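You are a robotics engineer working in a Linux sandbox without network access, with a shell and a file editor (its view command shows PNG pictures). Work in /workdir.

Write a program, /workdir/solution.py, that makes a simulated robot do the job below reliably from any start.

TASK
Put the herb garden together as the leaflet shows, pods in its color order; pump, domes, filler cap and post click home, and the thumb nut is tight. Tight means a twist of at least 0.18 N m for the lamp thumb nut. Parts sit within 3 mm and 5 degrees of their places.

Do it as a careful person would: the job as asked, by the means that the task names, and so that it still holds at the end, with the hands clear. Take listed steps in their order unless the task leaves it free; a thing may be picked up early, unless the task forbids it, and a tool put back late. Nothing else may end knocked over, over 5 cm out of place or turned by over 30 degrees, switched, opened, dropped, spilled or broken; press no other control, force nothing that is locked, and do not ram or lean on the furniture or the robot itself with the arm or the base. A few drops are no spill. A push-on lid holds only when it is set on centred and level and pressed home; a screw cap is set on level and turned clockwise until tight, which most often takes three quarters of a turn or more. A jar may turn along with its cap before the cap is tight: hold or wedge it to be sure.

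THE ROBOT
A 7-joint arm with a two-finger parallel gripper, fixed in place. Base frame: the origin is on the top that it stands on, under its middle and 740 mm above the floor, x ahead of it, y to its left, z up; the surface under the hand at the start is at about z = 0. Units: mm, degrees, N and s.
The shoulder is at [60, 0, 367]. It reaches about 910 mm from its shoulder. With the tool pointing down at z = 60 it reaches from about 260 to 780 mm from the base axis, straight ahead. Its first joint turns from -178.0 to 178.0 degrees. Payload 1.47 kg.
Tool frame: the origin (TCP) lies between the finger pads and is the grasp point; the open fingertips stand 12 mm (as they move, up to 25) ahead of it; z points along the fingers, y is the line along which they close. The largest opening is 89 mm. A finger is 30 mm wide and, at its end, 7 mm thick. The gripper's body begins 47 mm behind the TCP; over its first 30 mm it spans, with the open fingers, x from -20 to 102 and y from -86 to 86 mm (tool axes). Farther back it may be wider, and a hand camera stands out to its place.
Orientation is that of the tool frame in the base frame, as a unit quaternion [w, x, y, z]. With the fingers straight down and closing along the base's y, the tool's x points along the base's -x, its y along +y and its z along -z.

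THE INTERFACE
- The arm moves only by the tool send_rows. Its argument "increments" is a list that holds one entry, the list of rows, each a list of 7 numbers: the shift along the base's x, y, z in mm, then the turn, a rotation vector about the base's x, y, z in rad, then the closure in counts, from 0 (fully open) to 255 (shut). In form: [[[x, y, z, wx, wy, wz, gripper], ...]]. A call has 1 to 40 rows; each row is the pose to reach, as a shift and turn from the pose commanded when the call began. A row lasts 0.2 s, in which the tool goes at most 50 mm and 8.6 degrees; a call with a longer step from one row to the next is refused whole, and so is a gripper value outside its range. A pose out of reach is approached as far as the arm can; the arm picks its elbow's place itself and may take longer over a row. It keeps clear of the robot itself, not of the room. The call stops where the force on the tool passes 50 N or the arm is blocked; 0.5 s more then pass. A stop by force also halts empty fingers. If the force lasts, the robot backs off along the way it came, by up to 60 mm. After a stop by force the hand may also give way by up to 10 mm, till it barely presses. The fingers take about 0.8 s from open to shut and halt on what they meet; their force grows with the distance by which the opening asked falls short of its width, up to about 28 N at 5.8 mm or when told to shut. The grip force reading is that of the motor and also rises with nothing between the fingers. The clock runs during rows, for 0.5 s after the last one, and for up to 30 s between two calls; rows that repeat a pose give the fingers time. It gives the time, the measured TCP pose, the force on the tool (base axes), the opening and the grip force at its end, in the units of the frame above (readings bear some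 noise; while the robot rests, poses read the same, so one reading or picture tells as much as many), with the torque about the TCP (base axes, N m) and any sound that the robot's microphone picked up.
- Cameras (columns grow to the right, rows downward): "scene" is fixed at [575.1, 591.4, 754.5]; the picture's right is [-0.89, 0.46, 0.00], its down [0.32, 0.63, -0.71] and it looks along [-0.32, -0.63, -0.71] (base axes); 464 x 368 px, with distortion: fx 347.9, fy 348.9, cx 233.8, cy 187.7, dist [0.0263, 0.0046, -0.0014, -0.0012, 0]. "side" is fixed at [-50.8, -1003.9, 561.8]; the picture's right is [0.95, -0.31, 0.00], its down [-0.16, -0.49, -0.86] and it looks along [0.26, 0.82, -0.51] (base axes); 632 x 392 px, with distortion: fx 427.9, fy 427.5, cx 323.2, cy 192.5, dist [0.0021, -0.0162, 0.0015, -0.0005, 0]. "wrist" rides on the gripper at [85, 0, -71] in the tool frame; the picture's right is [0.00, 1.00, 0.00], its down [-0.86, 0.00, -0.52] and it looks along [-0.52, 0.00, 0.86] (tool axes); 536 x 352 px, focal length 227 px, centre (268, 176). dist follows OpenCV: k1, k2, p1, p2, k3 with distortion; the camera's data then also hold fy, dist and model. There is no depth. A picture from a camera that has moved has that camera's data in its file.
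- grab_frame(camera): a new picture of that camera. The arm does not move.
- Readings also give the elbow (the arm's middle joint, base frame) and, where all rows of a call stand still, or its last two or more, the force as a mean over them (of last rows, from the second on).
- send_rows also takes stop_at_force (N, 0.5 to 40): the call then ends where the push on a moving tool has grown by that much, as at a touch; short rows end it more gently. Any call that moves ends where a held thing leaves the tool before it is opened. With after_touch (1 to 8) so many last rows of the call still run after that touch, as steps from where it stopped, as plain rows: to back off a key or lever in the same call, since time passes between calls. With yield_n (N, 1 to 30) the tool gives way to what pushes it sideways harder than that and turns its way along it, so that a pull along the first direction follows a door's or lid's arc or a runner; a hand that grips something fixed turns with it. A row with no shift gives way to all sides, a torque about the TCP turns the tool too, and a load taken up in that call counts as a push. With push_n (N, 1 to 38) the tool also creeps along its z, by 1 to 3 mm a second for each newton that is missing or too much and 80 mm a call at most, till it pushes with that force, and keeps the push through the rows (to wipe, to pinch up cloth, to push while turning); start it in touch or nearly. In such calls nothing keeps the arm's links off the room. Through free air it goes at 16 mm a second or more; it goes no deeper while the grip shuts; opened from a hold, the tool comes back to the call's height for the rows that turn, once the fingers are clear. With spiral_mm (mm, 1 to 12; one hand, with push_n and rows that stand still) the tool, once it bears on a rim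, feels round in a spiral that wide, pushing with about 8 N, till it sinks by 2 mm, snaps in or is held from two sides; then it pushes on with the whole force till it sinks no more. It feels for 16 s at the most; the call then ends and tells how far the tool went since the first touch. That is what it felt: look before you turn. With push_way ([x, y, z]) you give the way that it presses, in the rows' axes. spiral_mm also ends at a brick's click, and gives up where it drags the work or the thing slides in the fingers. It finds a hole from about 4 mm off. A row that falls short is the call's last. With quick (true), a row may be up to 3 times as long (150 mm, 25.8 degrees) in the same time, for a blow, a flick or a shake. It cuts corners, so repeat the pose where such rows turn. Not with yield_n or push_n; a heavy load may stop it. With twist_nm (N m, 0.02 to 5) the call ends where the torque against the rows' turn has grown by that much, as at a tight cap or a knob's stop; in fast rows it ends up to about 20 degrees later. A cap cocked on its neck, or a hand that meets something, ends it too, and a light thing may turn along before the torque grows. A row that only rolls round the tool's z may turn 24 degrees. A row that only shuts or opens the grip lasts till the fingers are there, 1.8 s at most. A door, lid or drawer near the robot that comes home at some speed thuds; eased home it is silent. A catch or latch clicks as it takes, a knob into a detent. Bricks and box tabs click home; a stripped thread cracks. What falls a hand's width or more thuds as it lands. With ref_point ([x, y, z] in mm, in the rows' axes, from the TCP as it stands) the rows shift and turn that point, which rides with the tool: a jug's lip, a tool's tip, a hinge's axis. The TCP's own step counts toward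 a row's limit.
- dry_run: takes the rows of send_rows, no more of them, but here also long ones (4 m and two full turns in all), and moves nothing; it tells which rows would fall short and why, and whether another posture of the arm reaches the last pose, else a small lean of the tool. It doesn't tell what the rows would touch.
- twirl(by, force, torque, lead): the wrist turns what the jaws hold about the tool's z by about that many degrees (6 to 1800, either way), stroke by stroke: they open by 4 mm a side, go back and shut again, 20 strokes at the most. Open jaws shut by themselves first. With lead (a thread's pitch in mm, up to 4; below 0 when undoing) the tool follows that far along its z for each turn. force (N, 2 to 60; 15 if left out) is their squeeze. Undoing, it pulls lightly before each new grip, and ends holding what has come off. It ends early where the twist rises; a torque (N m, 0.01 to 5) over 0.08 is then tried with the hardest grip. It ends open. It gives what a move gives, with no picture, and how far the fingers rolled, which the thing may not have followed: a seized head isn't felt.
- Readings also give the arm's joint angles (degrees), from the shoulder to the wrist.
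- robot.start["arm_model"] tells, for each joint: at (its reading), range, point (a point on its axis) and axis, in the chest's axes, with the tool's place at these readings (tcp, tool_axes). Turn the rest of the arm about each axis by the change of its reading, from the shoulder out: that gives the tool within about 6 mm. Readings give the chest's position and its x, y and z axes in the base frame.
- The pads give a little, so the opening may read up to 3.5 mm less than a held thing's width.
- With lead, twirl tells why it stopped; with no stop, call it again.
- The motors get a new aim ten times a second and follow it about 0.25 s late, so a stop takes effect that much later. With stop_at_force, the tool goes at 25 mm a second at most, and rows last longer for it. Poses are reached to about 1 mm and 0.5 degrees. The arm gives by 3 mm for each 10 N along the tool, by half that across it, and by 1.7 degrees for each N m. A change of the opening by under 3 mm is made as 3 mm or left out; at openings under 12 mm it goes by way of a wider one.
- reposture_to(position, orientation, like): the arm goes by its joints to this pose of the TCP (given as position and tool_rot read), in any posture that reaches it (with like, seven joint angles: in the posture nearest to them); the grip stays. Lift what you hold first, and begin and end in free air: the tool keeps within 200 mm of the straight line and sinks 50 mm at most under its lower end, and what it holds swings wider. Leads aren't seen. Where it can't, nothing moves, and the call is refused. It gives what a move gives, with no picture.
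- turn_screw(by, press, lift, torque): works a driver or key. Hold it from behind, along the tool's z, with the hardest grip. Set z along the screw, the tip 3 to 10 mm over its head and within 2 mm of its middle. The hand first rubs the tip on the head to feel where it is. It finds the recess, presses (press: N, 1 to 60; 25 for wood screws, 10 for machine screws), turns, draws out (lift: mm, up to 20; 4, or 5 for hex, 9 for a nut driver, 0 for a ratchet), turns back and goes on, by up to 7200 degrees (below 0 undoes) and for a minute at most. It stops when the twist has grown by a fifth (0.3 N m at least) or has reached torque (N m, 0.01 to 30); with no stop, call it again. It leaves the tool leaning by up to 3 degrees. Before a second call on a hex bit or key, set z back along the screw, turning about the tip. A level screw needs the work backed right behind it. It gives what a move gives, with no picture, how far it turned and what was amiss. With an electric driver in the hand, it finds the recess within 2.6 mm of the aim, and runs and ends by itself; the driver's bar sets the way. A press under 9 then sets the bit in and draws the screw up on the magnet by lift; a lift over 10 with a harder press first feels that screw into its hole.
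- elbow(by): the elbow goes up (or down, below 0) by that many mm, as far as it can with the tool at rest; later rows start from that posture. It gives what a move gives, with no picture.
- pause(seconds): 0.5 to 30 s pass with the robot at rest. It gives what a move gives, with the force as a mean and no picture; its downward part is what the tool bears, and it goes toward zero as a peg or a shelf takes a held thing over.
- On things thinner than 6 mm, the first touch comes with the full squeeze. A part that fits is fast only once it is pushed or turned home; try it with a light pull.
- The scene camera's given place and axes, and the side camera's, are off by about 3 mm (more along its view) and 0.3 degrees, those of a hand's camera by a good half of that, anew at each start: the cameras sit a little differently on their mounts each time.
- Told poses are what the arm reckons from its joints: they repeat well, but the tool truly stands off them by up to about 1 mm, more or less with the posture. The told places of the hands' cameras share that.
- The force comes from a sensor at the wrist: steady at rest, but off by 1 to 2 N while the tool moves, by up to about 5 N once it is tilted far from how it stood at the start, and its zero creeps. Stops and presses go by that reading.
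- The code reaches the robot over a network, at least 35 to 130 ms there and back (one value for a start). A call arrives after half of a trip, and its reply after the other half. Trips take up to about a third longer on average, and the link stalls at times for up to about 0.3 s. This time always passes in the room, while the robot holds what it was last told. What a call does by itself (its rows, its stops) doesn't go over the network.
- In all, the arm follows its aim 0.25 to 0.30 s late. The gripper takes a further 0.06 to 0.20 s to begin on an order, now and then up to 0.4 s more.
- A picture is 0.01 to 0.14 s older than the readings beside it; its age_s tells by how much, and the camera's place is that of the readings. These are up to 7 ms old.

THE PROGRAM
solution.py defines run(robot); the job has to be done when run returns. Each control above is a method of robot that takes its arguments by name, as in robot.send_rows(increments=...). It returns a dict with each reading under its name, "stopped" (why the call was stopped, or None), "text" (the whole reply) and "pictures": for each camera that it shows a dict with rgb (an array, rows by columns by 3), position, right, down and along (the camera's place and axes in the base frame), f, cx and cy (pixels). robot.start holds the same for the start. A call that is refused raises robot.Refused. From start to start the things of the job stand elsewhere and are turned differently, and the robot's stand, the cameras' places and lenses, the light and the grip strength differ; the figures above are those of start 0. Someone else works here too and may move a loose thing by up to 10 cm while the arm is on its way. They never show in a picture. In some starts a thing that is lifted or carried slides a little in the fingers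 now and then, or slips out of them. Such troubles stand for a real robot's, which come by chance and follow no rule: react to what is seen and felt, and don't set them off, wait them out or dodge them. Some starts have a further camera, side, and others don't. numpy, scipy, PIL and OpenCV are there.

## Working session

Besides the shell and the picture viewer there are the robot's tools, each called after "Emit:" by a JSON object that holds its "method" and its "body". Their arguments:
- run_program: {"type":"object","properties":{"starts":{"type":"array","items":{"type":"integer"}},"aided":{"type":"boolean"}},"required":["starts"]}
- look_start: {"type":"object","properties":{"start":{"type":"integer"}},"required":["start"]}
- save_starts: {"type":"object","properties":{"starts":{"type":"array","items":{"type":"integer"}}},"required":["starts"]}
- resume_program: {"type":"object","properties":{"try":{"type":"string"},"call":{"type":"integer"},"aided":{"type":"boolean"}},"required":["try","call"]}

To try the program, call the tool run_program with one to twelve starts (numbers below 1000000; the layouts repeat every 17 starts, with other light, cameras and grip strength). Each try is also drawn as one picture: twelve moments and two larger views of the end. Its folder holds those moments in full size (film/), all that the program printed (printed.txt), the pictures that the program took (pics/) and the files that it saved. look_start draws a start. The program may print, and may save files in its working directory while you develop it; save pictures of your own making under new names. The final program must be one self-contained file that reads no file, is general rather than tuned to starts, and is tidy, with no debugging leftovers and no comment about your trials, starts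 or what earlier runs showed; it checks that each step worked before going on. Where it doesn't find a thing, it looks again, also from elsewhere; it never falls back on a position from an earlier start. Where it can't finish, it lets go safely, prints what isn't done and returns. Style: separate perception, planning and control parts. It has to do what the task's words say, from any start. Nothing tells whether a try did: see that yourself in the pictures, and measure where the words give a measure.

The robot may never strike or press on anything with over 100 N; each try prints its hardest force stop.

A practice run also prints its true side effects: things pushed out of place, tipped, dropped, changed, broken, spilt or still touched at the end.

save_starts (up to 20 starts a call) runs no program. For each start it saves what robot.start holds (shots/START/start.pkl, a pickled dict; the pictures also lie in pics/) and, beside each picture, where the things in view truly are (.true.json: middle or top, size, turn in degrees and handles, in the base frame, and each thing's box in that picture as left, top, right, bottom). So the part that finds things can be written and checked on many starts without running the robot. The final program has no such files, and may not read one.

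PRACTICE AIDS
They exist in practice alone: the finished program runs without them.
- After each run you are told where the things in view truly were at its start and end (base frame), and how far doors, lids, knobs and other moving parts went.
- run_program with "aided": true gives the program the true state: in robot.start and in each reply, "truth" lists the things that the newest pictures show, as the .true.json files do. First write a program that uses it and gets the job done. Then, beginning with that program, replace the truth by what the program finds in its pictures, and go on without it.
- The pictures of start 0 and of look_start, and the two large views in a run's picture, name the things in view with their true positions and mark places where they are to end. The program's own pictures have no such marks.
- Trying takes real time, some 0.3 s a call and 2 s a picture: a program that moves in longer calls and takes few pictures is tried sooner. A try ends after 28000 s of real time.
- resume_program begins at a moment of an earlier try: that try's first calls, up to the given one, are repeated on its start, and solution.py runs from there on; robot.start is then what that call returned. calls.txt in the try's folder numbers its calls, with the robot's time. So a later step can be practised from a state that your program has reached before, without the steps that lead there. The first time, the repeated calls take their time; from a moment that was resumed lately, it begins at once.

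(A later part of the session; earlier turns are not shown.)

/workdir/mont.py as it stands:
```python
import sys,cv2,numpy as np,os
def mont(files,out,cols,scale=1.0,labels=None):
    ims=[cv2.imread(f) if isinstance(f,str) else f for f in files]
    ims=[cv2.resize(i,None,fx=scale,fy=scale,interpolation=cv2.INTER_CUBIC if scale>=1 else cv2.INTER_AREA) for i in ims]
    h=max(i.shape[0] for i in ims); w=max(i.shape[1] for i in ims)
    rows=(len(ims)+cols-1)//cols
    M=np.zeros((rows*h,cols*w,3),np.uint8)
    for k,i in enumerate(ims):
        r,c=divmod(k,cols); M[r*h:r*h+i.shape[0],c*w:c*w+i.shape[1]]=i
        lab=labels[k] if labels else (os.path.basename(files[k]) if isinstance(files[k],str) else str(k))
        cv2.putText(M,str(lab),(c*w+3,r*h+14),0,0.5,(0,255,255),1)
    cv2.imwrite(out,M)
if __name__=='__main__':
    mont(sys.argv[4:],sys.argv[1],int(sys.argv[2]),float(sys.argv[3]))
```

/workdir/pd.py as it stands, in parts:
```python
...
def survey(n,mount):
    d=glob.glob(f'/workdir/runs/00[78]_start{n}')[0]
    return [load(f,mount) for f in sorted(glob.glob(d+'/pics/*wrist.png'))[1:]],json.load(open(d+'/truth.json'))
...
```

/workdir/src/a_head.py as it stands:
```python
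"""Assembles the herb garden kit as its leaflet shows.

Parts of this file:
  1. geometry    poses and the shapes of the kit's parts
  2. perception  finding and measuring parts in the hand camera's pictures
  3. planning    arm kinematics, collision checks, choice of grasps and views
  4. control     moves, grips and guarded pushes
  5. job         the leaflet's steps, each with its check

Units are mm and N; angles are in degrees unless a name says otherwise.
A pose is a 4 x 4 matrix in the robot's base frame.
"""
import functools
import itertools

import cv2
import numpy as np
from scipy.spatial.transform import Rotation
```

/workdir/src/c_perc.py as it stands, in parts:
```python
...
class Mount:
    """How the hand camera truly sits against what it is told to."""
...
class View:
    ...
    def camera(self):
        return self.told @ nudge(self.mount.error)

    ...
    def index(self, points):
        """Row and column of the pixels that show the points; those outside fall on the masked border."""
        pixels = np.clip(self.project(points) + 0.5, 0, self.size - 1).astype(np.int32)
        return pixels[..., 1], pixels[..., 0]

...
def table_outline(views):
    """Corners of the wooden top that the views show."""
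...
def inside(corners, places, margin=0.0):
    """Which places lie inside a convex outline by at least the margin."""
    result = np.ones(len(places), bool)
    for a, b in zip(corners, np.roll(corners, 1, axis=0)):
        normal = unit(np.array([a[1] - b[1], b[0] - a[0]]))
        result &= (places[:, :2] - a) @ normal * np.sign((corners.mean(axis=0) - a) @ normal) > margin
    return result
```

```bash
cd /workdir && cat src/c_perc.py pd.py t2.py
```

```text
# =============================================================================
# 2. Perception
# =============================================================================

# Each paint's range of hue (None: neutral), saturation and brightness.
PAINTS = {
    "white": (None, (-1, 0.17), (0.36, 2)),
    "grey": (None, (-1, 0.19), (0.11, 0.58)),
    "dark": (None, (-1, 0.24), (0.05, 0.42)),
    "black": (None, (-1, 0.42), (-1, 0.21)),
    "metal": (None, (-1, 0.28), (0.15, 2)),
    "brown": (None, (-1, 2), (-1, 0.27)),
    "wood": ((18, 47), (0.24, 0.8), (0.12, 2)),
    "sky": ((160, 228), (0.05, 0.42), (0.36, 2)),
    "blue": ((205, 240), (0.45, 2), (0.12, 2)),
    "teal": ((155, 196), (0.3, 2), (0.12, 2)),
    "green": ((95, 148), (0.33, 2), (0.15, 2)),
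    "purple": ((252, 310), (0.27, 2), (0.15, 2)),
    "yellow": ((43, 66), (0.58, 2), (0.25, 2)),
    "red": ((-14, 14), (0.42, 2), (0.2, 2)),
    "orange": ((14, 31), (0.63, 2), (0.25, 2)),
}


def within(values, low, high, softness):
    """1 well inside a range, 0 well outside of it."""
    return np.clip(np.minimum(values - low, high - values) / (2 * softness) + 0.5, 0, 1)


def paint_map(rgb, paint):
    """How well each pixel of a picture (values 0 to 1) fits a paint."""
    hue, saturation, value = cv2.split(cv2.cvtColor(rgb, cv2.COLOR_RGB2HSV))
    saturation = saturation * value / (value + 0.03)
    hues, saturations, values = PAINTS[paint]
    if hues is None:    # shade is bluish, so a cool tint counts for less
        fit, saturation = 1.0, saturation * (1 - 0.55 * within(hue, 150, 260, 15))
    else:
        half = (hues[1] - hues[0]) / 2
        fit = within(wrap(hue - hues[0] - half), -half, half, 3)
    return fit * within(saturation, *saturations, 0.04) * within(value, *values, 0.04)


class Mount:
    """How the hand camera truly sits against what it is told to."""

    def __init__(self):
        self.error = np.zeros(6)


class View:
    """One picture of the hand camera, with the gripper as it stood."""

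    def __init__(self, picture, tool, opening, mount):
        axes = np.c_[picture["right"], picture["down"], picture["along"]]
        self.told = pose(picture["position"], Rotation.from_matrix(axes).as_matrix())
        self.focal, self.centre = picture["f"], np.array([picture["cx"], picture["cy"]]) - 0.5
        self.rgb = np.asarray(picture["rgb"], np.float32) / 255
        self.lab = cv2.GaussianBlur(cv2.cvtColor(self.rgb, cv2.COLOR_RGB2Lab), (0, 0), 0.6)
        self.size = np.array(self.rgb.shape[1::-1])
        self.tool, self.mount = tool, mount
        self.open = self._open_pixels(opening)
        self.maps = {}

    @property
    def camera(self):
        return self.told @ nudge(self.mount.error)

    @property
    def eye(self):
        return self.camera[:3, 3]

    def _open_pixels(self, opening):
        """Mask of the pixels that the gripper doesn't cover."""
        width, height = self.size
        columns, rows = np.meshgrid(np.arange(0, width, 2) + 0.5, np.arange(0, height, 2) + 0.5)
        rays = np.c_[(np.c_[columns.ravel(), rows.ravel()] - self.centre) / self.focal, np.ones(rows.size)]
        camera = inverse(self.tool) @ self.camera
        covered = gripper_kind(round(opening)).shape.hides(carry(camera, 400 * rays), carry(camera, (0, 0, 25)), 1.0)
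        mask = cv2.resize((~covered).reshape(rows.shape).astype(np.uint8), (width, height), None, 0, 0, 0)
        mask[:2] = mask[-16:] = mask[:, :2] = mask[:, -2:] = 0
        return mask.astype(bool)

    def project(self, points):
        camera = self.camera
        local = (np.asarray(points) - camera[:3, 3]) @ camera[:3, :3]
        return self.focal * local[..., :2] / np.maximum(local[..., 2:], 1e-3) + self.centre

    def index(self, points):
        """Row and column of the pixels that show the points; those outside fall on the masked border."""
        pixels = np.clip(self.project(points) + 0.5, 0, self.size - 1).astype(np.int32)
        return pixels[..., 1], pixels[..., 0]

    def shows(self, points):
        return self.open[self.index(points)]

    def fit_of(self, paints):
        """How well each pixel fits any of the paints; 0 where the gripper is."""
        if paints not in self.maps:
            self.maps[paints] = np.max([paint_map(self.rgb, paint) for paint in paints], axis=0) * self.open
        return self.maps[paints]

    def sample(self, image, pixels):
        pixels = pixels.astype(np.float32)
        return cv2.remap(image, pixels[..., 0], pixels[..., 1], cv2.INTER_CUBIC, borderMode=cv2.BORDER_REPLICATE)


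# ---- Measuring a pose by edges ----------------------------------------------

def hidden_by(things, target, points, eye):
    """Which of the points on a target some of the things hide from the eye."""
    hidden = np.zeros(len(points), bool)
    way = target.middle - eye
    for thing in things:
        nearest = eye + np.clip((thing.middle - eye) @ way / (way @ way), 0, 1) * way
        if np.linalg.norm(thing.middle - nearest) < thing.kind.radius + target.kind.radius:
            hidden |= thing.hides(points, eye, -0.3 if thing is target else 0.3)
    return hidden


class Edges:
    """A thing's edge points as one view should show them, and the picture's edges near each."""

    def __init__(self, view, thing, others):
        camera = view.camera
        eye = camera[:3, 3]
        points, tangents = thing.kind.shape.outline(carry(inverse(thing.pose), eye))
        points, tangents = carry(thing.pose, points), tangents @ thing.pose[:3, :3].T
        depth = (points - eye) @ camera[:3, 2]
        along = view.project(points + tangents) - view.project(points)
        keep = view.shows(points) & (depth > 30) & (np.linalg.norm(along, axis=1) * depth > 0.25 * view.focal)
        keep[keep] = ~hidden_by([thing, *(other for other in others if other is not thing)], thing, points[keep], eye)
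        self.view, self.points = view, points[keep]
        self.pixels, self.along = view.project(self.points), unit(along[keep])
        self.normals = np.c_[-self.along[:, 1], self.along[:, 0]]
        local = np.c_[view.focal * self.normals, -(self.normals * (self.pixels - view.centre)).sum(axis=1)]
        self.slopes = (local / depth[keep, None]) @ camera[:3, :3].T

    def gains(self, frame):
        """Pixels that each point moves across its edge for each mm and degree along and about a frame's axes."""
        moments = np.cross(self.points - frame[:3, 3], self.slopes)
        return np.c_[self.slopes @ frame[:3, :3], np.radians(moments @ frame[:3, :3])]

    def marks(self, reach):
        """Offsets (pixels) and strengths (0 to 1) of the picture's edges across each point."""
        steps = np.arange(-reach - 1, reach + 1.1, 0.5)
        if not len(self.points):
            return np.zeros((2, 0, len(steps) - 4))
        line = self.pixels[:, None] + steps[:, None] * self.normals[:, None]
        left, middle, right = (self.view.sample(self.view.lab, line + s * self.along[:, None]) for s in (-1, 0, 1))
        mean = (left + middle + right) / 3
        across = np.linalg.norm(mean[:, 2:] - mean[:, :-2], axis=2)
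        along = np.linalg.norm(right - left, axis=2)[:, 2:-2] / 2
        before, here, after = across[:, :-2], across[:, 1:-1] + 1e-6, across[:, 2:]
        offsets = steps[2:-2] + 0.25 * np.clip((after - before) / np.maximum(2 * here - before - after, 1e-6), -1, 1)
        strongest = cv2.dilate(here, np.ones((1, 11), np.uint8))
        strength = here ** 2 / (here ** 2 + 2.0 ** 2) * np.clip(1 - (along / here) ** 2, 0, 1)
        strength *= np.minimum(2.5 * here / strongest, 1) ** 2
        return offsets, strength * ((here >= after) & (here > before))


def nearest_marks(edges, width):
    """Offset and weight of the picture's edge that each point belongs to."""
    offsets, strengths = (np.vstack(part) for part in zip(*(e.marks(3) for e in edges)))
    weights = strengths * np.exp(-0.5 * (offsets / width) ** 2)
    best = np.arange(len(weights)), weights.argmax(axis=1)
    return offsets[best], weights[best]


def best_shift(edges, frame, doubt):
    """Tries a grid of motions within the doubt; gives the one that lies best on edges and the grid's steps."""
    gains = np.vstack([e.gains(frame) for e in edges])
    gain = np.sqrt((gains ** 2).mean(axis=0)) * 1.5
    counts = np.minimum(np.floor(gain * doubt / 0.8), 8).astype(int)
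    counts[np.argsort(gain * doubt)[:3]] = 0
    steps = doubt / np.maximum(counts, 1)
    grid = np.array(list(itertools.product(*(np.arange(-n, n + 1) for n in counts)))) * steps
    moves = grid @ gains.T
    reach = int(min(np.abs(moves).max() + 2, 40))
    width = max(0.7, 0.5 * (gain * steps * (counts > 0)).max())
    strengths = np.vstack([e.marks(reach)[1] for e in edges])
    spread = np.zeros_like(strengths)
    for shift in range(-int(5 * width), int(5 * width) + 1):
        spread = np.maximum(spread, np.roll(strengths, shift, axis=1) * np.exp(-0.5 * (shift / 2 / width) ** 2))
    columns = np.clip(np.round(2 * (moves + reach)), 0, spread.shape[1] - 1).astype(int)
    scores = spread[np.arange(len(gains)), columns].mean(axis=1)
    scores -= 0.02 * ((grid / np.maximum(doubt, 1e-9)) ** 2).sum(axis=1)
    return grid[scores.argmax()], np.where(counts > 0, steps, doubt), width


class Fit:
    """How a model lies on the pictures: the share of its edge points that met an edge, their number, and
    how far (mm) the frame's origin may be off."""

    def __init__(self, support=0.0, count=0, spread=np.inf):
        self.support, self.count, self.spread = support, count, spread


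def align(things, views, others, frame, doubt):
    """Moves a rigid group of things onto the pictures' edges.

    doubt tells how far (mm, degrees) the group may be off along and about the frame's axes.
    """
    doubt, moved = np.array(doubt, float), np.zeros(6)
    starts = [thing.pose for thing in things]

    def edges_after(motion):
        for thing, start in zip(things, starts):
            thing.pose = frame @ nudge(motion) @ inverse(frame) @ start
        return [Edges(view, thing, [*things, *others]) for view in views for thing in things]

    left, width = doubt, np.inf
    for _ in range(3):
        edges = edges_after(moved)
        if sum(len(e.points) for e in edges) < 8:
            return Fit()
        if width > 0.7:
            shift, left, width = best_shift(edges, frame @ pose(moved[:3]), left)
            moved = moved + shift
    stiffness = np.diag((0.6 / np.maximum(doubt, 1e-4)) ** 2)
    for width in (1.2, 0.8, 0.6):
        edges = edges_after(moved)
        if sum(len(e.points) for e in edges) < 8:
            return Fit()
        gains = np.vstack([e.gains(frame @ pose(moved[:3])) for e in edges])
        offsets, weights = nearest_marks(edges, width)
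        normal = gains.T @ (gains * weights[:, None]) + stiffness
        moved = moved + np.linalg.solve(normal, gains.T @ (weights * offsets) - stiffness @ moved)
    edges_after(moved)
    return Fit(weights.mean(), len(weights), 0.5 * np.sqrt(np.linalg.eigvalsh(np.linalg.inv(normal)[:3, :3]).max()))


def level_frame(thing):
    return pose(thing.middle)


def level_doubt(thing, shift, degrees):
    """Doubt about a thing that rests on something level; a standing round one has no turn to find."""
    spins = thing.kind.period == 0 and abs(thing.pose[2, 2]) > 0.9
    return shift, shift, 0, 0, 0, 0 if spins else degrees


def calibrate(mount, things, views, others):
    """Finds the camera's mounting error, together with the poses of things that several views show."""
    prior = np.r_[0.2 / np.array([2, 2, 2.5, 0.25, 0.25, 0.25]), np.full(3 * len(things), 0.02)]
    for width in (2.5, 2.0, 1.5, 1.0, 0.7, 0.6, 0.6):
        rows, edges = [], []
        for (number, thing), view in itertools.product(enumerate(things), views):
            edges.append(Edges(view, thing, others))
            row = np.zeros((len(edges[-1].points), len(prior)))
            row[:, :6] = -edges[-1].gains(view.camera)
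            row[:, 6 + 3 * number:9 + 3 * number] = edges[-1].gains(level_frame(thing))[:, (0, 1, 5)]
            rows.append(row)
        gains = np.vstack(rows)
        offsets, weights = nearest_marks(edges, width)
        pull = gains.T @ (weights * offsets) - prior ** 2 * np.r_[mount.error, np.zeros(3 * len(things))]
        step = np.linalg.solve(gains.T @ (gains * weights[:, None]) + np.diag(prior ** 2), pull)
        mount.error = mount.error + step[:6]
        for thing, (x, y, yaw) in zip(things, step[6:].reshape(-1, 3)):
            frame = level_frame(thing)
            thing.pose = frame @ upright(x, y, 0, yaw) @ inverse(frame) @ thing.pose
    return weights.mean()


# ---- Finding things by their paint ------------------------------------------

class Template:
    """A kind at rest, with its middle over the origin: spots that show its paints, and spots round it that don't."""

    def __init__(self, kind, rest):
        middle = carry(rest, kind.middle)
        self.kind, self.rest = kind, shifted(rest, (-middle[0], -middle[1], 0))
        self.middle = np.array([0, 0, middle[2]])
        self.period = kind.period if abs(rest[2, 2]) > 0.99 else 360
        thing, shape, rng = Thing(kind, self.rest), kind.shape, np.random.default_rng(0)
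        points, paints = shape.skin(np.clip(kind.radius / 16, 2.5, 9))
        keep = paints.astype(bool)
        for x, y, radius, _ in shape.bores:
            keep &= np.hypot(points[:, 0] - x, points[:, 1] - y) > radius + 2
        points, paints = carry(self.rest, points[keep]), paints[keep]
        nudges = 1.2 * np.array([(1, 0, 0), (-1, 0, 0), (0, 1, 0), (0, -1, 0)])
        on_top = ~thing.hides(points, 1e5 * UP) & np.all([self._over(thing, points + n) for n in nudges], axis=0)

        def some(spots, count):
            return spots[rng.permutation(len(spots))[:count]]

        tops = [paint for paint in sorted(set(paints[on_top])) if (paints[on_top] == paint).sum() > 1]
        self.groups = [((paint,), some(points[on_top & (paints == paint)], 30), 0.55 / len(tops)) for paint in tops]
        self.groups.append((tuple(sorted(set(paints))), some(self.middle + 0.9 * (points - self.middle), 40), 0.45))
        around = points[rng.integers(len(points), size=3000)] + rng.uniform(-9, 9, (3000, 3)) * (1, 1, 0)
        around = around[(thing.distance(around) > 3.5) & ~self._over(thing, around)]
        around = around[np.argsort(-around[:, 2] * rng.uniform(0.3, 1, len(around)))[:len(around) // 2]]
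        self.groups.append((tuple(tops), some(around, 50), -0.6))
        if shape.bores:
            mouths = carry(self.rest, [(x, y, z) for x, y, _, z in shape.bores])
            self.groups.append((tuple(tops), mouths, -0.25))
        self.width = float(np.ptp(points[:, :2], axis=0).min())

    @staticmethod
    def _over(thing, points):
        """Which points lie over or under the thing."""
        return thing.hides(points * (1, 1, 0) - 5 * UP, 1e5 * UP, 0.0)

    def pose_at(self, place, yaw):
        return pose(place, turn("z", yaw)) @ self.rest

    def match(self, places, yaw, views, groups=None):
        """How well the views' colours fit the thing at each of the places; about 0.8 for a true one."""
        total, weights = np.zeros(len(places)), np.full(len(places), 1e-12)
        for view in views:
            eye, middles = view.eye, places + self.middle
            near = view.shows(middles) if self.kind.radius < 60 else view.index(middles)[0] < view.size[1] - 1
            near &= ((middles - eye) @ view.camera[:3, 2] > 30) & ~STAND.shape.hides(middles, eye)
            score, known = 0.0, 1.0
            for paints, spots, share in groups or self.groups:
                index = view.index(places[near, None] + spots @ turn("z", yaw).T)
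                shown = view.open[index].sum(axis=1)
                score = score + share * view.fit_of(paints)[index].sum(axis=1) / np.maximum(shown, 1)
                known = np.minimum(known, shown / len(spots)) if len(spots) > 6 else known
            weight = known ** 2 * (300 / np.linalg.norm(middles[near] - eye, axis=1)) ** 3
            total[near] += weight * score
            weights[near] += weight
        return total / (weights + 0.01)

    def proposals(self, views, places, step, count):
        """The best matches among a grid of places, as (match, pose)."""
        paints = max((group[0] for group in self.groups), key=len)
        core = self.middle + 0.2 * self.width * np.array([(1, 0, 0), (-1, 0, 0), (0, 1, 0), (0, -1, 0), (0, 0, 0)])
        places = places[self.match(places, 0, views, [(paints, core, 1.0)]) > 0.3]
        turn_step = float(np.clip(np.degrees(1.6 * step / self.kind.radius), 6, 15))
        yaws = np.arange(0, self.period or 1, turn_step)
        matches = np.array([self.match(places, yaw, views) for yaw in yaws])
        found = []
        while matches.size and len(found) < count and matches.max() > 0.2:
            row, column = np.unravel_index(matches.argmax(), matches.shape)
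            found.append(self._sharpen(places[column], yaws[row], step, turn_step, views))
            close = np.linalg.norm(places - places[column], axis=1) < 0.6 * self.width
            matches[np.ix_(np.abs(wrap(yaws - yaws[row], self.period or 360)) < 40, close)] = 0
        return found

    def _sharpen(self, place, yaw, step, turn_step, views):
        shifts = np.linspace(-step, step, 7)
        places = place + np.array([(x, y, 0) for x in shifts for y in shifts])
        yaws = yaw + np.linspace(-turn_step, turn_step, 7) if self.period else [0.0]
        matches = np.array([self.match(places, one, views) for one in yaws])
        row, column = np.unravel_index(matches.argmax(), matches.shape)
        return matches.max(), self.pose_at(places[column], yaws[row])


class Sighting:
    """A thing that the pictures may show, and how good the evidence is."""

    def __init__(self, thing, match, fit):
        self.thing, self.match, self.fit = thing, match, fit
        self.score = match + fit.support


def grid_of(centre, radius, step):
    """Level grid of places round a centre."""
    line = span(-radius, radius, step)
    grid = np.stack(np.meshgrid(line, line, [0.0]), axis=-1).reshape(-1, 3)
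    return centre + grid[np.hypot(grid[:, 0], grid[:, 1]) <= radius]


def search(template, views, others, centre, radius, count=3, allowed=None):
    """Sightings of a kind at rest within a radius of a centre, best first."""
    step = float(np.clip(template.width / 9, 3.5, 12))
    places = grid_of(np.asarray(centre, float), radius, step)
    if allowed is not None:
        places = places[allowed(places)]
    sightings = []
    for match, frame in template.proposals(views, places, step, count):
        thing = Thing(template.kind, frame)
        near = [view for view in views if view.shows(carry(frame, template.kind.skin[::7])).any()]
        fit = align([thing], near, others, level_frame(thing), level_doubt(thing, 1.5 * step, 4))
        sightings.append(Sighting(thing, match, fit))
    return sorted(sightings, key=lambda sighting: -sighting.score)


def table_outline(views):
    """Corners of the wooden top that the views show."""
    step, line = 10.0, np.arange(-1100.0, 1100.0, 10.0)
    places = np.stack(np.meshgrid(line, line, [0.0]), axis=-1)[:, :, 0]
    wood, seen = np.zeros((2, len(line), len(line)))
    for view in views:
        index = view.index(places)
        wood += view.fit_of(("wood",))[index]
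        seen += view.open[index]
    mask = cv2.morphologyEx((wood > 0.5 * seen).astype(np.uint8), cv2.MORPH_OPEN, np.ones((5, 5), np.uint8))
    outline = max(cv2.findContours(mask, cv2.RETR_EXTERNAL, cv2.CHAIN_APPROX_SIMPLE)[0], key=cv2.contourArea)
    return cv2.boxPoints(cv2.minAreaRect(outline)) * step + line[0]


def inside(corners, places, margin=0.0):
    """Which places lie inside a convex outline by at least the margin."""
    result = np.ones(len(places), bool)
    for a, b in zip(corners, np.roll(corners, 1, axis=0)):
        normal = unit(np.array([a[1] - b[1], b[0] - a[0]]))
        result &= (places[:, :2] - a) @ normal * np.sign((corners.mean(axis=0) - a) @ normal) > margin
    return result
"""dev helpers for the real perception"""
import json,glob,os,time,sys
for f in ('a_head','b_geom','b_kit','c_perc'): exec(compile(open(f'/workdir/src/{f}.py').read(),f'/workdir/src/{f}.py','exec'))
from mont import mont
np.set_printoptions(precision=2,suppress=True,linewidth=170)
CAMERA0=pose([85,0,-71],np.array([[0,1,0],[-.8562,0,-.5167],[-.5167,0,.8562]]).T)
def load(f,mount,opening=88.8):
    d=json.load(open(f[:-4]+'.json')); d['rgb']=cv2.imread(f)[:,:,::-1].copy()
    T=pose(d['position'],Rotation.from_matrix(np.c_[d['right'],d['down'],d['along']]).as_matrix())
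    v=View(d,T@inverse(CAMERA0),opening,mount); v.file=f; return v
def V(run,n,mount,opening=88.8): return load(glob.glob(f'/workdir/runs/{run:03d}_*/pics/{n:03d}_wrist.png')[0],mount,opening)
def survey(n,mount):
    d=glob.glob(f'/workdir/runs/00[78]_start{n}')[0]
    return [load(f,mount) for f in sorted(glob.glob(d+'/pics/*wrist.png'))[1:]],json.load(open(d+'/truth.json'))
def draw(view,things,others=(),size=None,scale=1.0):
    im=(view.rgb[:,:,::-1]*255).astype(np.uint8); E=[Edges(view,t,[*things,*others]) for t in things]
    px=np.vstack([e.pixels for e in E]+[np.zeros((0,2))]); x0=y0=0
    w=nearest_marks(E,0.6)[1] if len(px) else []
    if size and len(px):
        x0,y0=np.maximum(px.min(0)-8,0).astype(int); x1,y1=(px.max(0)+8).astype(int); im=im[y0:y1,x0:x1]; scale=size/max(im.shape[:2])
    elif size: return np.zeros((10,10,3),np.uint8)
    im=cv2.resize(im,None,fx=scale,fy=scale,interpolation=cv2.INTER_CUBIC)
    for p,k in zip(px,w): cv2.circle(im,tuple(np.round(((p-(x0,y0)+.5)*scale-.5)*16).astype(int)),18,(0,255,0) if k>.4 else (0,0,255),-1,cv2.LINE_AA,4)
    return im
NAMES={'tank':TANK,'deck':DECK,'lamp':LAMP,'pump':PUMP,'basket':BASKET,'dome':DOME,'gauge':GAUGE,'basil':PODS['green'],'chive':PODS['purple'],'dill':PODS['yellow'],'thyme':PODS['red']}
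def truth_of(T,kind): return [t for t in T if any(k in t['name'] and v is kind for k,v in NAMES.items())]
exec(open('/workdir/pd.py').read())
t0=time.time()
kinds=[LEAFLET,TANK,DECK,LAMP,RACK,PUMP,BASKET,*PODS.values(),DOME,CAP,NUT,GAUGE]
TP={k:Template(k,k.stance if k is not GAUGE else upright(0,0,8)) for k in kinds}; print(time.time()-t0)
for n in map(int,sys.argv[1:]):
    m=Mount(); t0=time.time(); views,T=survey(n,m); tb=table_outline(views); print(n,tb.round().tolist(),time.time()-t0)
    for k in kinds:
        t0=time.time(); S=search(TP[k],views,[Thing(STAND,np.eye(4))],(60,0,0),920,7 if k in(BASKET,DOME) else 4,lambda p:inside(tb,p))
        tr=truth_of(T,k); s=''
        for x in S:
            p=x.thing.middle; e=min([np.hypot(*(p[:2]-t['centre'][:2])) for t in tr]+[999])
            s+=' | %s%.2f+%.2f'%('*%.1f '%e if e<12 else '(%d,%d) '%tuple(p[:2]),x.match,x.fit.support)+(' y%d'%yaw_of(x.thing.pose) if k.period else '')
        print('%-10s %.1fs'%(k.name,time.time()-t0),s)
```

View /workdir/start0/pics/000_scene.png

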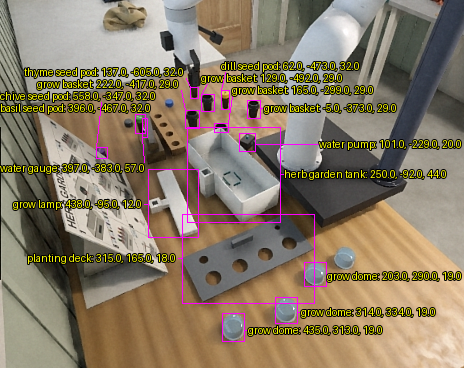

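```bash
cd /workdir && cat ex3.py ex2.py o1.py mont.py && ls runs runs/008_start32 runs/008_start32/pics && cat runs/008_start32/truth.json | head -c 3000
```

```text
exec(open('/workdir/ex2.py').read())
SKIP=('chest','elbow','joints allow','tool_rot','joint angles','time')
def counts(w): return float(np.interp(w,[0,19.6,36.4,88.8],[255,200,150,0]))
def at(a,x,y,z,yaw,tilt=0): return tool([x,y,z],yaw,tilt)
def travel(a,T,z=330):
    if a.T[2,3]<z-1: a.go(raised(a.T,z-a.T[2,3]))
    a.rp(raised(T,max(z-T[2,3],0)))
    if T[2,3]<z: a.go(T)
def grip(a,g,tag=None): return a.go(a.T,g=g,n=1,show=tag)
def sync(a): a.T=told(a.last)
def look(a,target,dist,yaw,tilt,z=330):
    T=tool([0,0,0],yaw,tilt); along=T[:3,:3]@[-.30,0,.954]; T[:3,3]=np.array(target)-dist*along-T[:3,:3]@[85,0,-71]
    travel(a,T,z); a.pic()
TANK=upright(259.0,-200.6,0,-89.0)
def tk(x,y,z): return carry(TANK,[x,y,z])
def pick(a,x,y,z,yaw,w,g=255,z0=330):
    a.g=counts(w); travel(a,tool([x,y,z+70],yaw),z0); a.pic(); a.go(tool([x,y,z],yaw),step=20); grip(a,g,'grip'); a.go(raised(a.T,70),step=20,show='lifted'); a.pic()
def touch(a,dz,f=6,tag='touch'):
    r=a.go(raised(a.T,-dz),step=4,stop_at_force=f,show=tag); sync(a); return r
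def push(a,n,rows=10,tag='push',**kw):
    r=a.r.send_rows(increments=[[[0,0,0,0,0,0,a.g]]*rows],push_n=n,**kw); a.last=r; a.show(tag,r); sync(a); return r
def resync(a,dz):
    r=a.r.send_rows(increments=[[[0,0,dz*k/4,0,0,0,a.g] for k in (1,2,3,4)]]); a.last=r; sync(a)
def letgo(a,w,dz=70):
    r=a.r.send_rows(increments=[[[0,0,0,0,0,0,counts(w)]]]); a.g=counts(w); a.show('open',r); resync(a,dz)
exec(open('/workdir/src/a_head.py').read()+open('/workdir/old/b_geom.py').read()+open('/workdir/src/d_kin.py').read())
np.set_printoptions(precision=1,suppress=True,linewidth=150)
def tool(p,yaw,tilt=0): return pose(p,turn('z',yaw)@turn('y',180-tilt))
def told(r): q=r['tool_rot']; return pose(r['position'],Rotation.from_quat([q[1],q[2],q[3],q[0]]).as_matrix())
def best(T,flip=False):
    q=postures(T); ok=((q[:,:7]>JOINT_LOW+6)&(q[:,:7]<JOINT_HIGH-6)).all(1)&((q[:,5]<0)==flip); q=q[ok]
    return q[np.argmin(np.abs(q[:,7])+0.3*np.maximum(np.abs(q[:,6])-150,0)+0.5*np.maximum(np.abs(q[:,4])-160,0))][:7]
SKIP=('chest','elbow','joints allow','tool_rot')
class A:
    def __init__(s,robot): s.r=robot; s.T=told(robot.start); s.g=0; s.last=robot.start
    def show(s,tag,r): print(tag,' | '.join(l for l in r['text'].split('\n') if not l.startswith(SKIP)).replace('gripper_','').replace('finger_','f_').replace('joint angles','q'))
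    def rp(s,T,flip=False,show=False):
        q=best(T,flip); x=Rotation.from_matrix(T[:3,:3]).as_quat()
        try: r=s.r.reposture_to(position=T[:3,3].tolist(),orientation=[x[3],x[0],x[1],x[2]],like=q.tolist())
        except s.r.Refused as e: print('refused',e); return
        s.T=T; s.last=r
        if show: s.show('rp %s'%q,r)
    def go(s,T,g=None,step=40,show=None,n=None,hold=0,**kw):
        if g is not None: s.g=g
        d=T[:3,3]-s.T[:3,3]; w=rotvec(T[:3,:3]@s.T[:3,:3].T)
        n=n or min(40-hold,int(max(np.linalg.norm(d)/step,np.degrees(np.linalg.norm(w))/7,0))+1)
        rows=[[*(d*k/n),*(w*k/n),s.g] for k in range(1,n+1)]; rows+=[rows[-1]]*hold
        r=s.r.send_rows(increments=[rows],**kw); s.T=T; s.last=r
        e=np.linalg.norm(np.array(r['position'])-T[:3,3])
        if r['stopped'] or e>3 or show: s.show('%s %s'%(show or 'go',T[:3,3]),r)
        return r
    def pic(s,c='wrist'): return s.r.grab_frame(camera=c)
exec(open('/workdir/dev.py').read())
import sys
d=sys.argv[1]; z=float(sys.argv[2])
cams=[Cam(loadpic(f)) for f in sorted(glob.glob(d+'/pics/*wrist.png'))[1:]]
x0,x1,y0,y1,res=-150,760,-850,450,1.0
X,Y=np.meshgrid(np.arange(x0,x1,res),np.arange(y1,y0,-res)); P=np.stack([X,Y,0*X+z],-1)
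best=np.full(X.shape,1e9); out=np.zeros(X.shape+(3,),np.uint8)
for c in cams:
    uv=c.proj(P); ok=(uv[...,0]>2)&(uv[...,0]<533)&(uv[...,1]>2)&(uv[...,1]<215)&(((P-c.eye)@c.T[:3,2])>0)
    ok|=(uv[...,1]>2)&(uv[...,1]<335)&(((uv[...,0]>2)&(uv[...,0]<110))|((uv[...,0]>426)&(uv[...,0]<533))|(abs(uv[...,0]-268)<60))
    dd=np.where(ok,np.linalg.norm(P-c.eye,axis=-1),1e9); im=c.plane(pose([0,0,z]),x0,x1,y0,y1,res); m=dd<best; out[m]=im[m]; best=np.minimum(best,dd)
cv2.imwrite('v/a.png',grid(out,x0,x1,y0,y1,res,50))
import sys,cv2,numpy as np,os
def mont(files,out,cols,scale=1.0,labels=None):
    ims=[cv2.imread(f) if isinstance(f,str) else f for f in files]
    ims=[cv2.resize(i,None,fx=scale,fy=scale,interpolation=cv2.INTER_CUBIC if scale>=1 else cv2.INTER_AREA) for i in ims]
    h=max(i.shape[0] for i in ims); w=max(i.shape[1] for i in ims)
    rows=(len(ims)+cols-1)//cols
    M=np.zeros((rows*h,cols*w,3),np.uint8)
    for k,i in enumerate(ims):
        r,c=divmod(k,cols); M[r*h:r*h+i.shape[0],c*w:c*w+i.shape[1]]=i
        lab=labels[k] if labels else (os.path.basename(files[k]) if isinstance(files[k],str) else str(k))
        cv2.putText(M,str(lab),(c*w+3,r*h+14),0,0.5,(0,255,255),1)
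    cv2.imwrite(out,M)
if __name__=='__main__':
    mont(sys.argv[4:],sys.argv[1],int(sys.argv[2]),float(sys.argv[3]))
runs:
002_start0
003_start0
004_start0
005_start0
006_start0
007_start17
007_start18
007_start19
007_start20
007_start21
007_start22
008_start23
008_start24
008_start25
008_start26
008_start27
008_start28
008_start29
008_start30
008_start31
008_start32
008_start33
009_start32
010_start32
011_start32
012_start32
013_start32
014_start32
015_start32
016_start32
017_start32

runs/008_start32:
calls.txt
film
film.png
pics
printed.txt
solution.py
truth.json

runs/008_start32/pics:
000_scene.json
000_scene.png
000_side.json
000_side.png
000_wrist.json
000_wrist.png
004_wrist.json
004_wrist.png
007_wrist.json
007_wrist.png
009_wrist.json
009_wrist.png
011_wrist.json
011_wrist.png
013_wrist.json
013_wrist.png
016_wrist.json
016_wrist.png
018_wrist.json
018_wrist.png
020_wrist.json
020_wrist.png
[{"name": "herb garden tank", "centre": [275.0, -200.0, 44.0], "size": [310.0, 162.0, 88.0], "yaw": -89.0, "tilt": 0, "foot_top_z": [0.0, 88.0]}, {"name": "planting deck", "centre": [291.0, 66.0, 18.0], "size": [310.0, 130.0, 35.0], "yaw": -3.0, "tilt": 0, "foot_top_z": [0.0, 35.0]}, {"name": "grow basket", "centre": [-16.0, -477.0, 29.0], "size": [49.0, 49.0, 57.0], "yaw": -136.0, "tilt": 0, "foot_top_z": [0.0, 57.0]}, {"name": "basil seed pod", "centre": [369.0, -744.0, 32.0], "size": [30.0, 30.0, 64.0], "yaw": 90.0, "tilt": 0, "foot_top_z": [0.0, 64.0]}, {"name": "grow basket", "centre": [535.0, -590.0, 29.0], "size": [49.0, 49.0, 57.0], "yaw": -140.0, "tilt": 0, "foot_top_z": [0.0, 57.0]}, {"name": "chive seed pod", "centre": [278.0, -723.0, 32.0], "size": [30.0, 30.0, 64.0], "yaw": 170.0, "tilt": 0, "foot_top_z": [0.0, 64.0]}, {"name": "grow basket", "centre": [-30.0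, -285.0, 29.0], "size": [49.0, 49.0, 57.0], "yaw": -12.0, "tilt": 0, "foot_top_z": [0.0, 57.0]}, {"name": "dill seed pod", "centre": [449.0, -602.0, 32.0], "size": [30.0, 30.0, 64.0], "yaw": -163.0, "tilt": 0, "foot_top_z": [0.0, 64.0]}, {"name": "grow basket", "centre": [109.0, -550.0, 29.0], "size": [49.0, 49.0, 57.0], "yaw": -139.0, "tilt": 0, "foot_top_z": [0.0, 57.0]}, {"name": "thyme seed pod", "centre": [237.0, -458.0, 32.0], "size": [30.0, 30.0, 64.0], "yaw": -127.0, "tilt": 0, "foot_top_z": [0.0, 64.0]}, {"name": "water gauge", "centre": [408.0, -518.0, 57.0], "size": [22.0, 22.0, 98.0], "yaw": -82.0, "tilt": 0, "foot_top_z": [8.0, 106.0]}, {"name": "grow lamp", "centre": [444.0, -196.0, 12.0], "size": [260.0, 99.0, 24.0], "yaw": -88.0, "tilt": 0, "foot_top_z": [0.0, 24.0]}, {"name": "water pump", "centre": [183.0, -526.0, 20.0], "size": [52.0, 36.0, 40.0], "yaw": 82.0, "tilt": 0, "foot_top_z": [0.0, 40.0]}, {"name": "grow dome", "centre": [337.0, 289.0, 19.0], "size": [47.0, 47.0, 38.0], "yaw": -38.0, "tilt": 0, "foot_top_z": [0.0, 38.0]}, {"name": "grow dome", "centre": [357.0, 203.0, 19.0], "size": [47.0, 47.0, 38.0], "yaw": -155.0, "tilt": 0, "foot_top_z": [0.0, 38.0]}, {"name": "grow dome", "centre": [425.0, 317.0, 19.0], "size": [47.0, 47.0, 38.0], "yaw": 81.0, "tilt": 0, "foot_top_z": [0.0, 38.0]}]
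```

```bash
cd /workdir && python3 mont.py v/a.png 3 1.0 $(ls runs/008_start32/pics/*wrist.png) && ls shots shots/* | head -40
```

```text
shots:
0
1
10
11
12
13
14
15
16
2
3
4
5
6
7
8
9

shots/0:
pics
start.pkl

shots/1:
pics
start.pkl

shots/10:
pics
start.pkl

shots/11:
pics
start.pkl

shots/12:
pics
start.pkl

shots/13:
```

View /workdir/v/a.png

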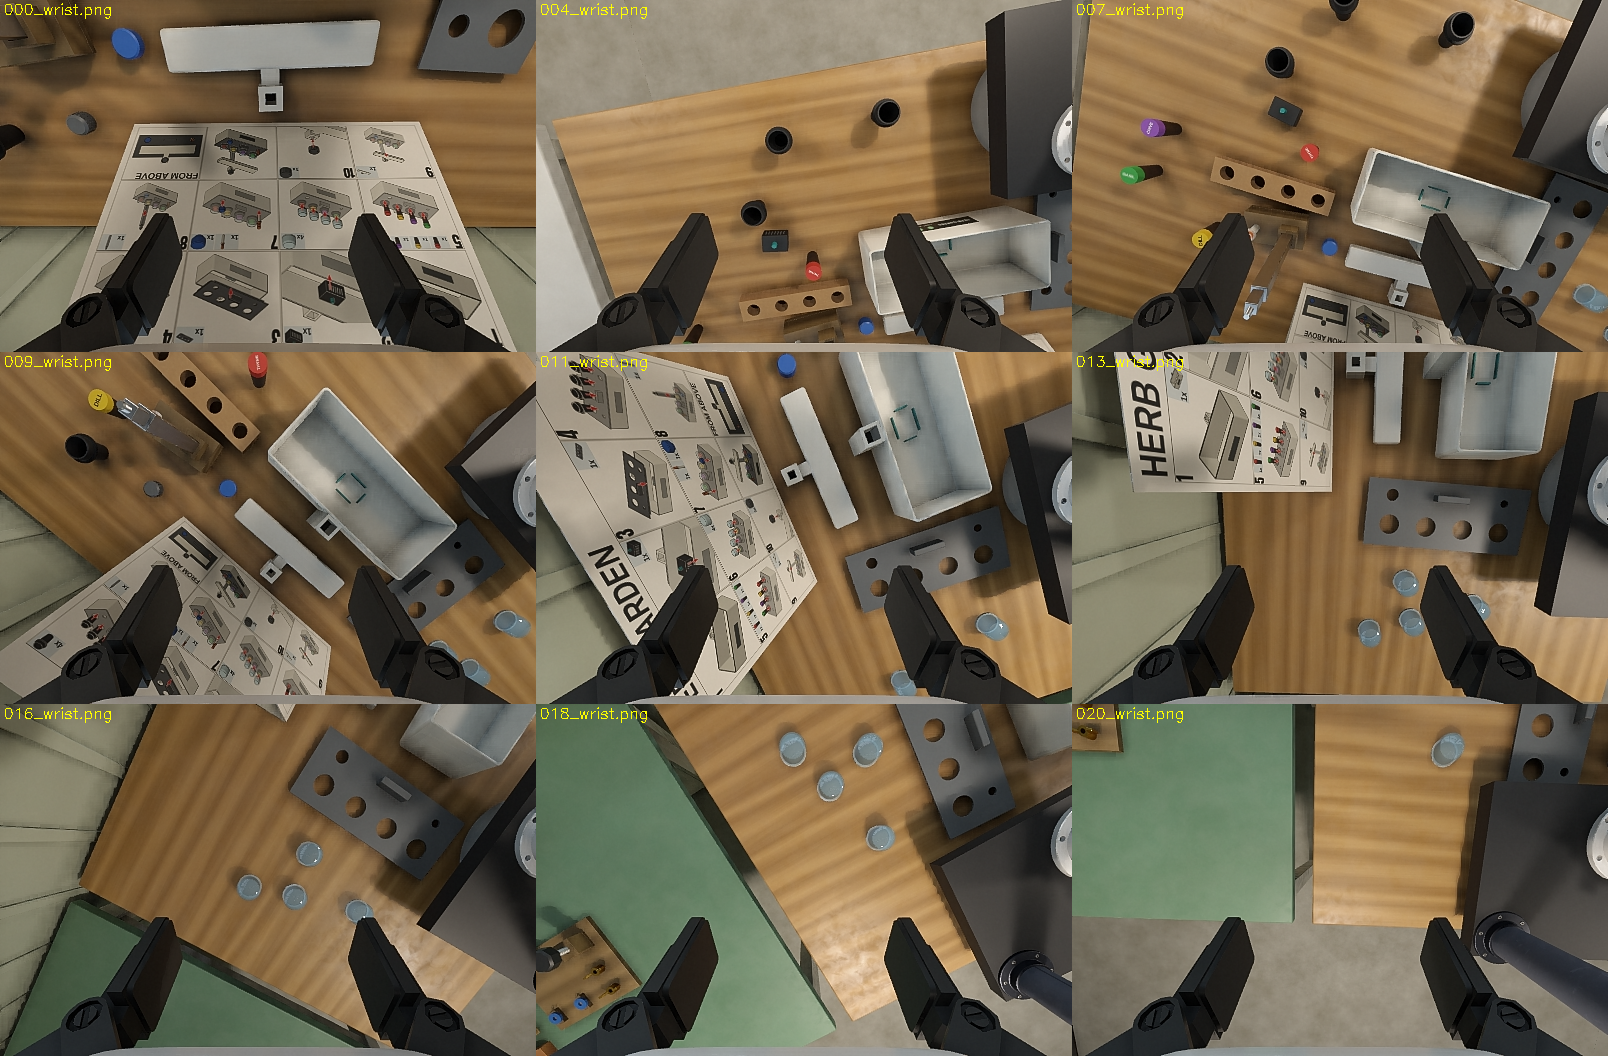

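```bash
cd /workdir && python3 - <<'EOF'
import re
s=open('src/c_perc.py').read()
old=s[s.index("    outline = max(cv2.findContours"):s.index("def inside(")]
new='''    patches = cv2.findContours(mask, cv2.RETR_EXTERNAL, cv2.CHAIN_APPROX_SIMPLE)[0]
    largest = max(map(cv2.contourArea, patches))
    outline = np.vstack([patch for patch in patches if cv2.contourArea(patch) > 0.25 * largest])
    return cv2.boxPoints(cv2.minAreaRect(outline)) * step + line[0]


'''
open('src/c_perc.py','w').write(s.replace(old,new))
EOF
cat >> pd.py <<'EOF'
def ortho(views,z=0,res=3.0,lim=1000):
    line=np.arange(-lim,lim,res); X,Y=np.meshgrid(line,line[::-1]); P=np.stack([X,Y,0*X+z],-1)
    best=np.full(X.shape,1e9); out=np.zeros(X.shape+(3,),np.uint8)
    for v in views:
        i=v.index(P); d=np.where(v.open[i]&((P-v.eye)@v.camera[:3,2]>0),np.linalg.norm(P-v.eye,axis=-1),1e9); m=d<best
        out[m]=(v.rgb[i][...,::-1]*255).astype(np.uint8)[m]; best=np.minimum(best,d)
    return out,lambda p:(int((p[0]+lim)/res),int((lim-p[1])/res))
EOF
cat > t3.py <<'EOF'
exec(open('/workdir/pd.py').read())
ims=[]
for n in range(17,34):
    views,T=survey(n,Mount()); tb=table_outline(views); im,px=ortho(views,0,6.0)
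    cv2.polylines(im,[np.array([px(p) for p in tb])],True,(0,0,255),1); ims.append(im)
    print(n,np.linalg.norm(tb-np.roll(tb,1,0),axis=1)[:2].round(),tb.round().tolist())
mont(ims,'v/a.png',6,1.0,list(range(17,34)))
EOF
python3 t3.py
```

```text
17 [1404.  856.] [[-137.0, -809.0], [719.0, -818.0], [733.0, 586.0], [-123.0, 595.0]]
18 [ 856. 1393.] [[-365.0, 185.0], [620.0, -800.0], [1225.0, -195.0], [240.0, 790.0]]
19 [1404.  856.] [[-138.0, -1008.0], [719.0, -1016.0], [732.0, 388.0], [-124.0, 396.0]]
20 [1065. 1424.] [[-478.0, 213.0], [555.0, -767.0], [1288.0, 5.0], [255.0, 985.0]]
21 [1380.  840.] [[-120.0, -800.0], [720.0, -800.0], [720.0, 580.0], [-120.0, 580.0]]
22 [ 870. 1414.] [[-375.0, 185.0], [625.0, -815.0], [1240.0, -200.0], [240.0, 800.0]]
23 [1390.  850.] [[-130.0, -900.0], [720.0, -900.0], [720.0, 490.0], [-130.0, 490.0]]
24 [1390.  850.] [[-130.0, -800.0], [720.0, -800.0], [720.0, 590.0], [-130.0, 590.0]]
25 [ 860. 1390.] [[-130.0, 440.0], [-130.0, -950.0], [730.0, -950.0], [730.0, 440.0]]
26 [ 860. 1390.] [[-130.0, 440.0], [-130.0, -950.0], [730.0, -950.0], [730.0, 440.0]]
27 [1380.  850.] [[-130.0, -950.0], [720.0, -950.0], [720.0, 430.0], [-130.0, 430.0]]
28 [ 863. 1407.] [[-445.0, 255.0], [550.0, -740.0], [1160.0, -130.0], [165.0, 865.0]]
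29 [1400.  860.] [[-130.0, -910.0], [730.0, -910.0], [730.0, 490.0], [-130.0, 490.0]]
30 [1396.  856.] [[-136.0, -909.0], [720.0, -916.0], [731.0, 480.0], [-125.0, 487.0]]
31 [1400.  860.] [[-130.0, -960.0], [730.0, -960.0], [730.0, 440.0], [-130.0, 440.0]]
32 [1400.  850.] [[-130.0, -910.0], [720.0, -910.0], [720.0, 490.0], [-130.0, 490.0]]
33 [ 860. 1400.] [[-130.0, 590.0], [-130.0, -810.0], [730.0, -810.0], [730.0, 590.0]]
```

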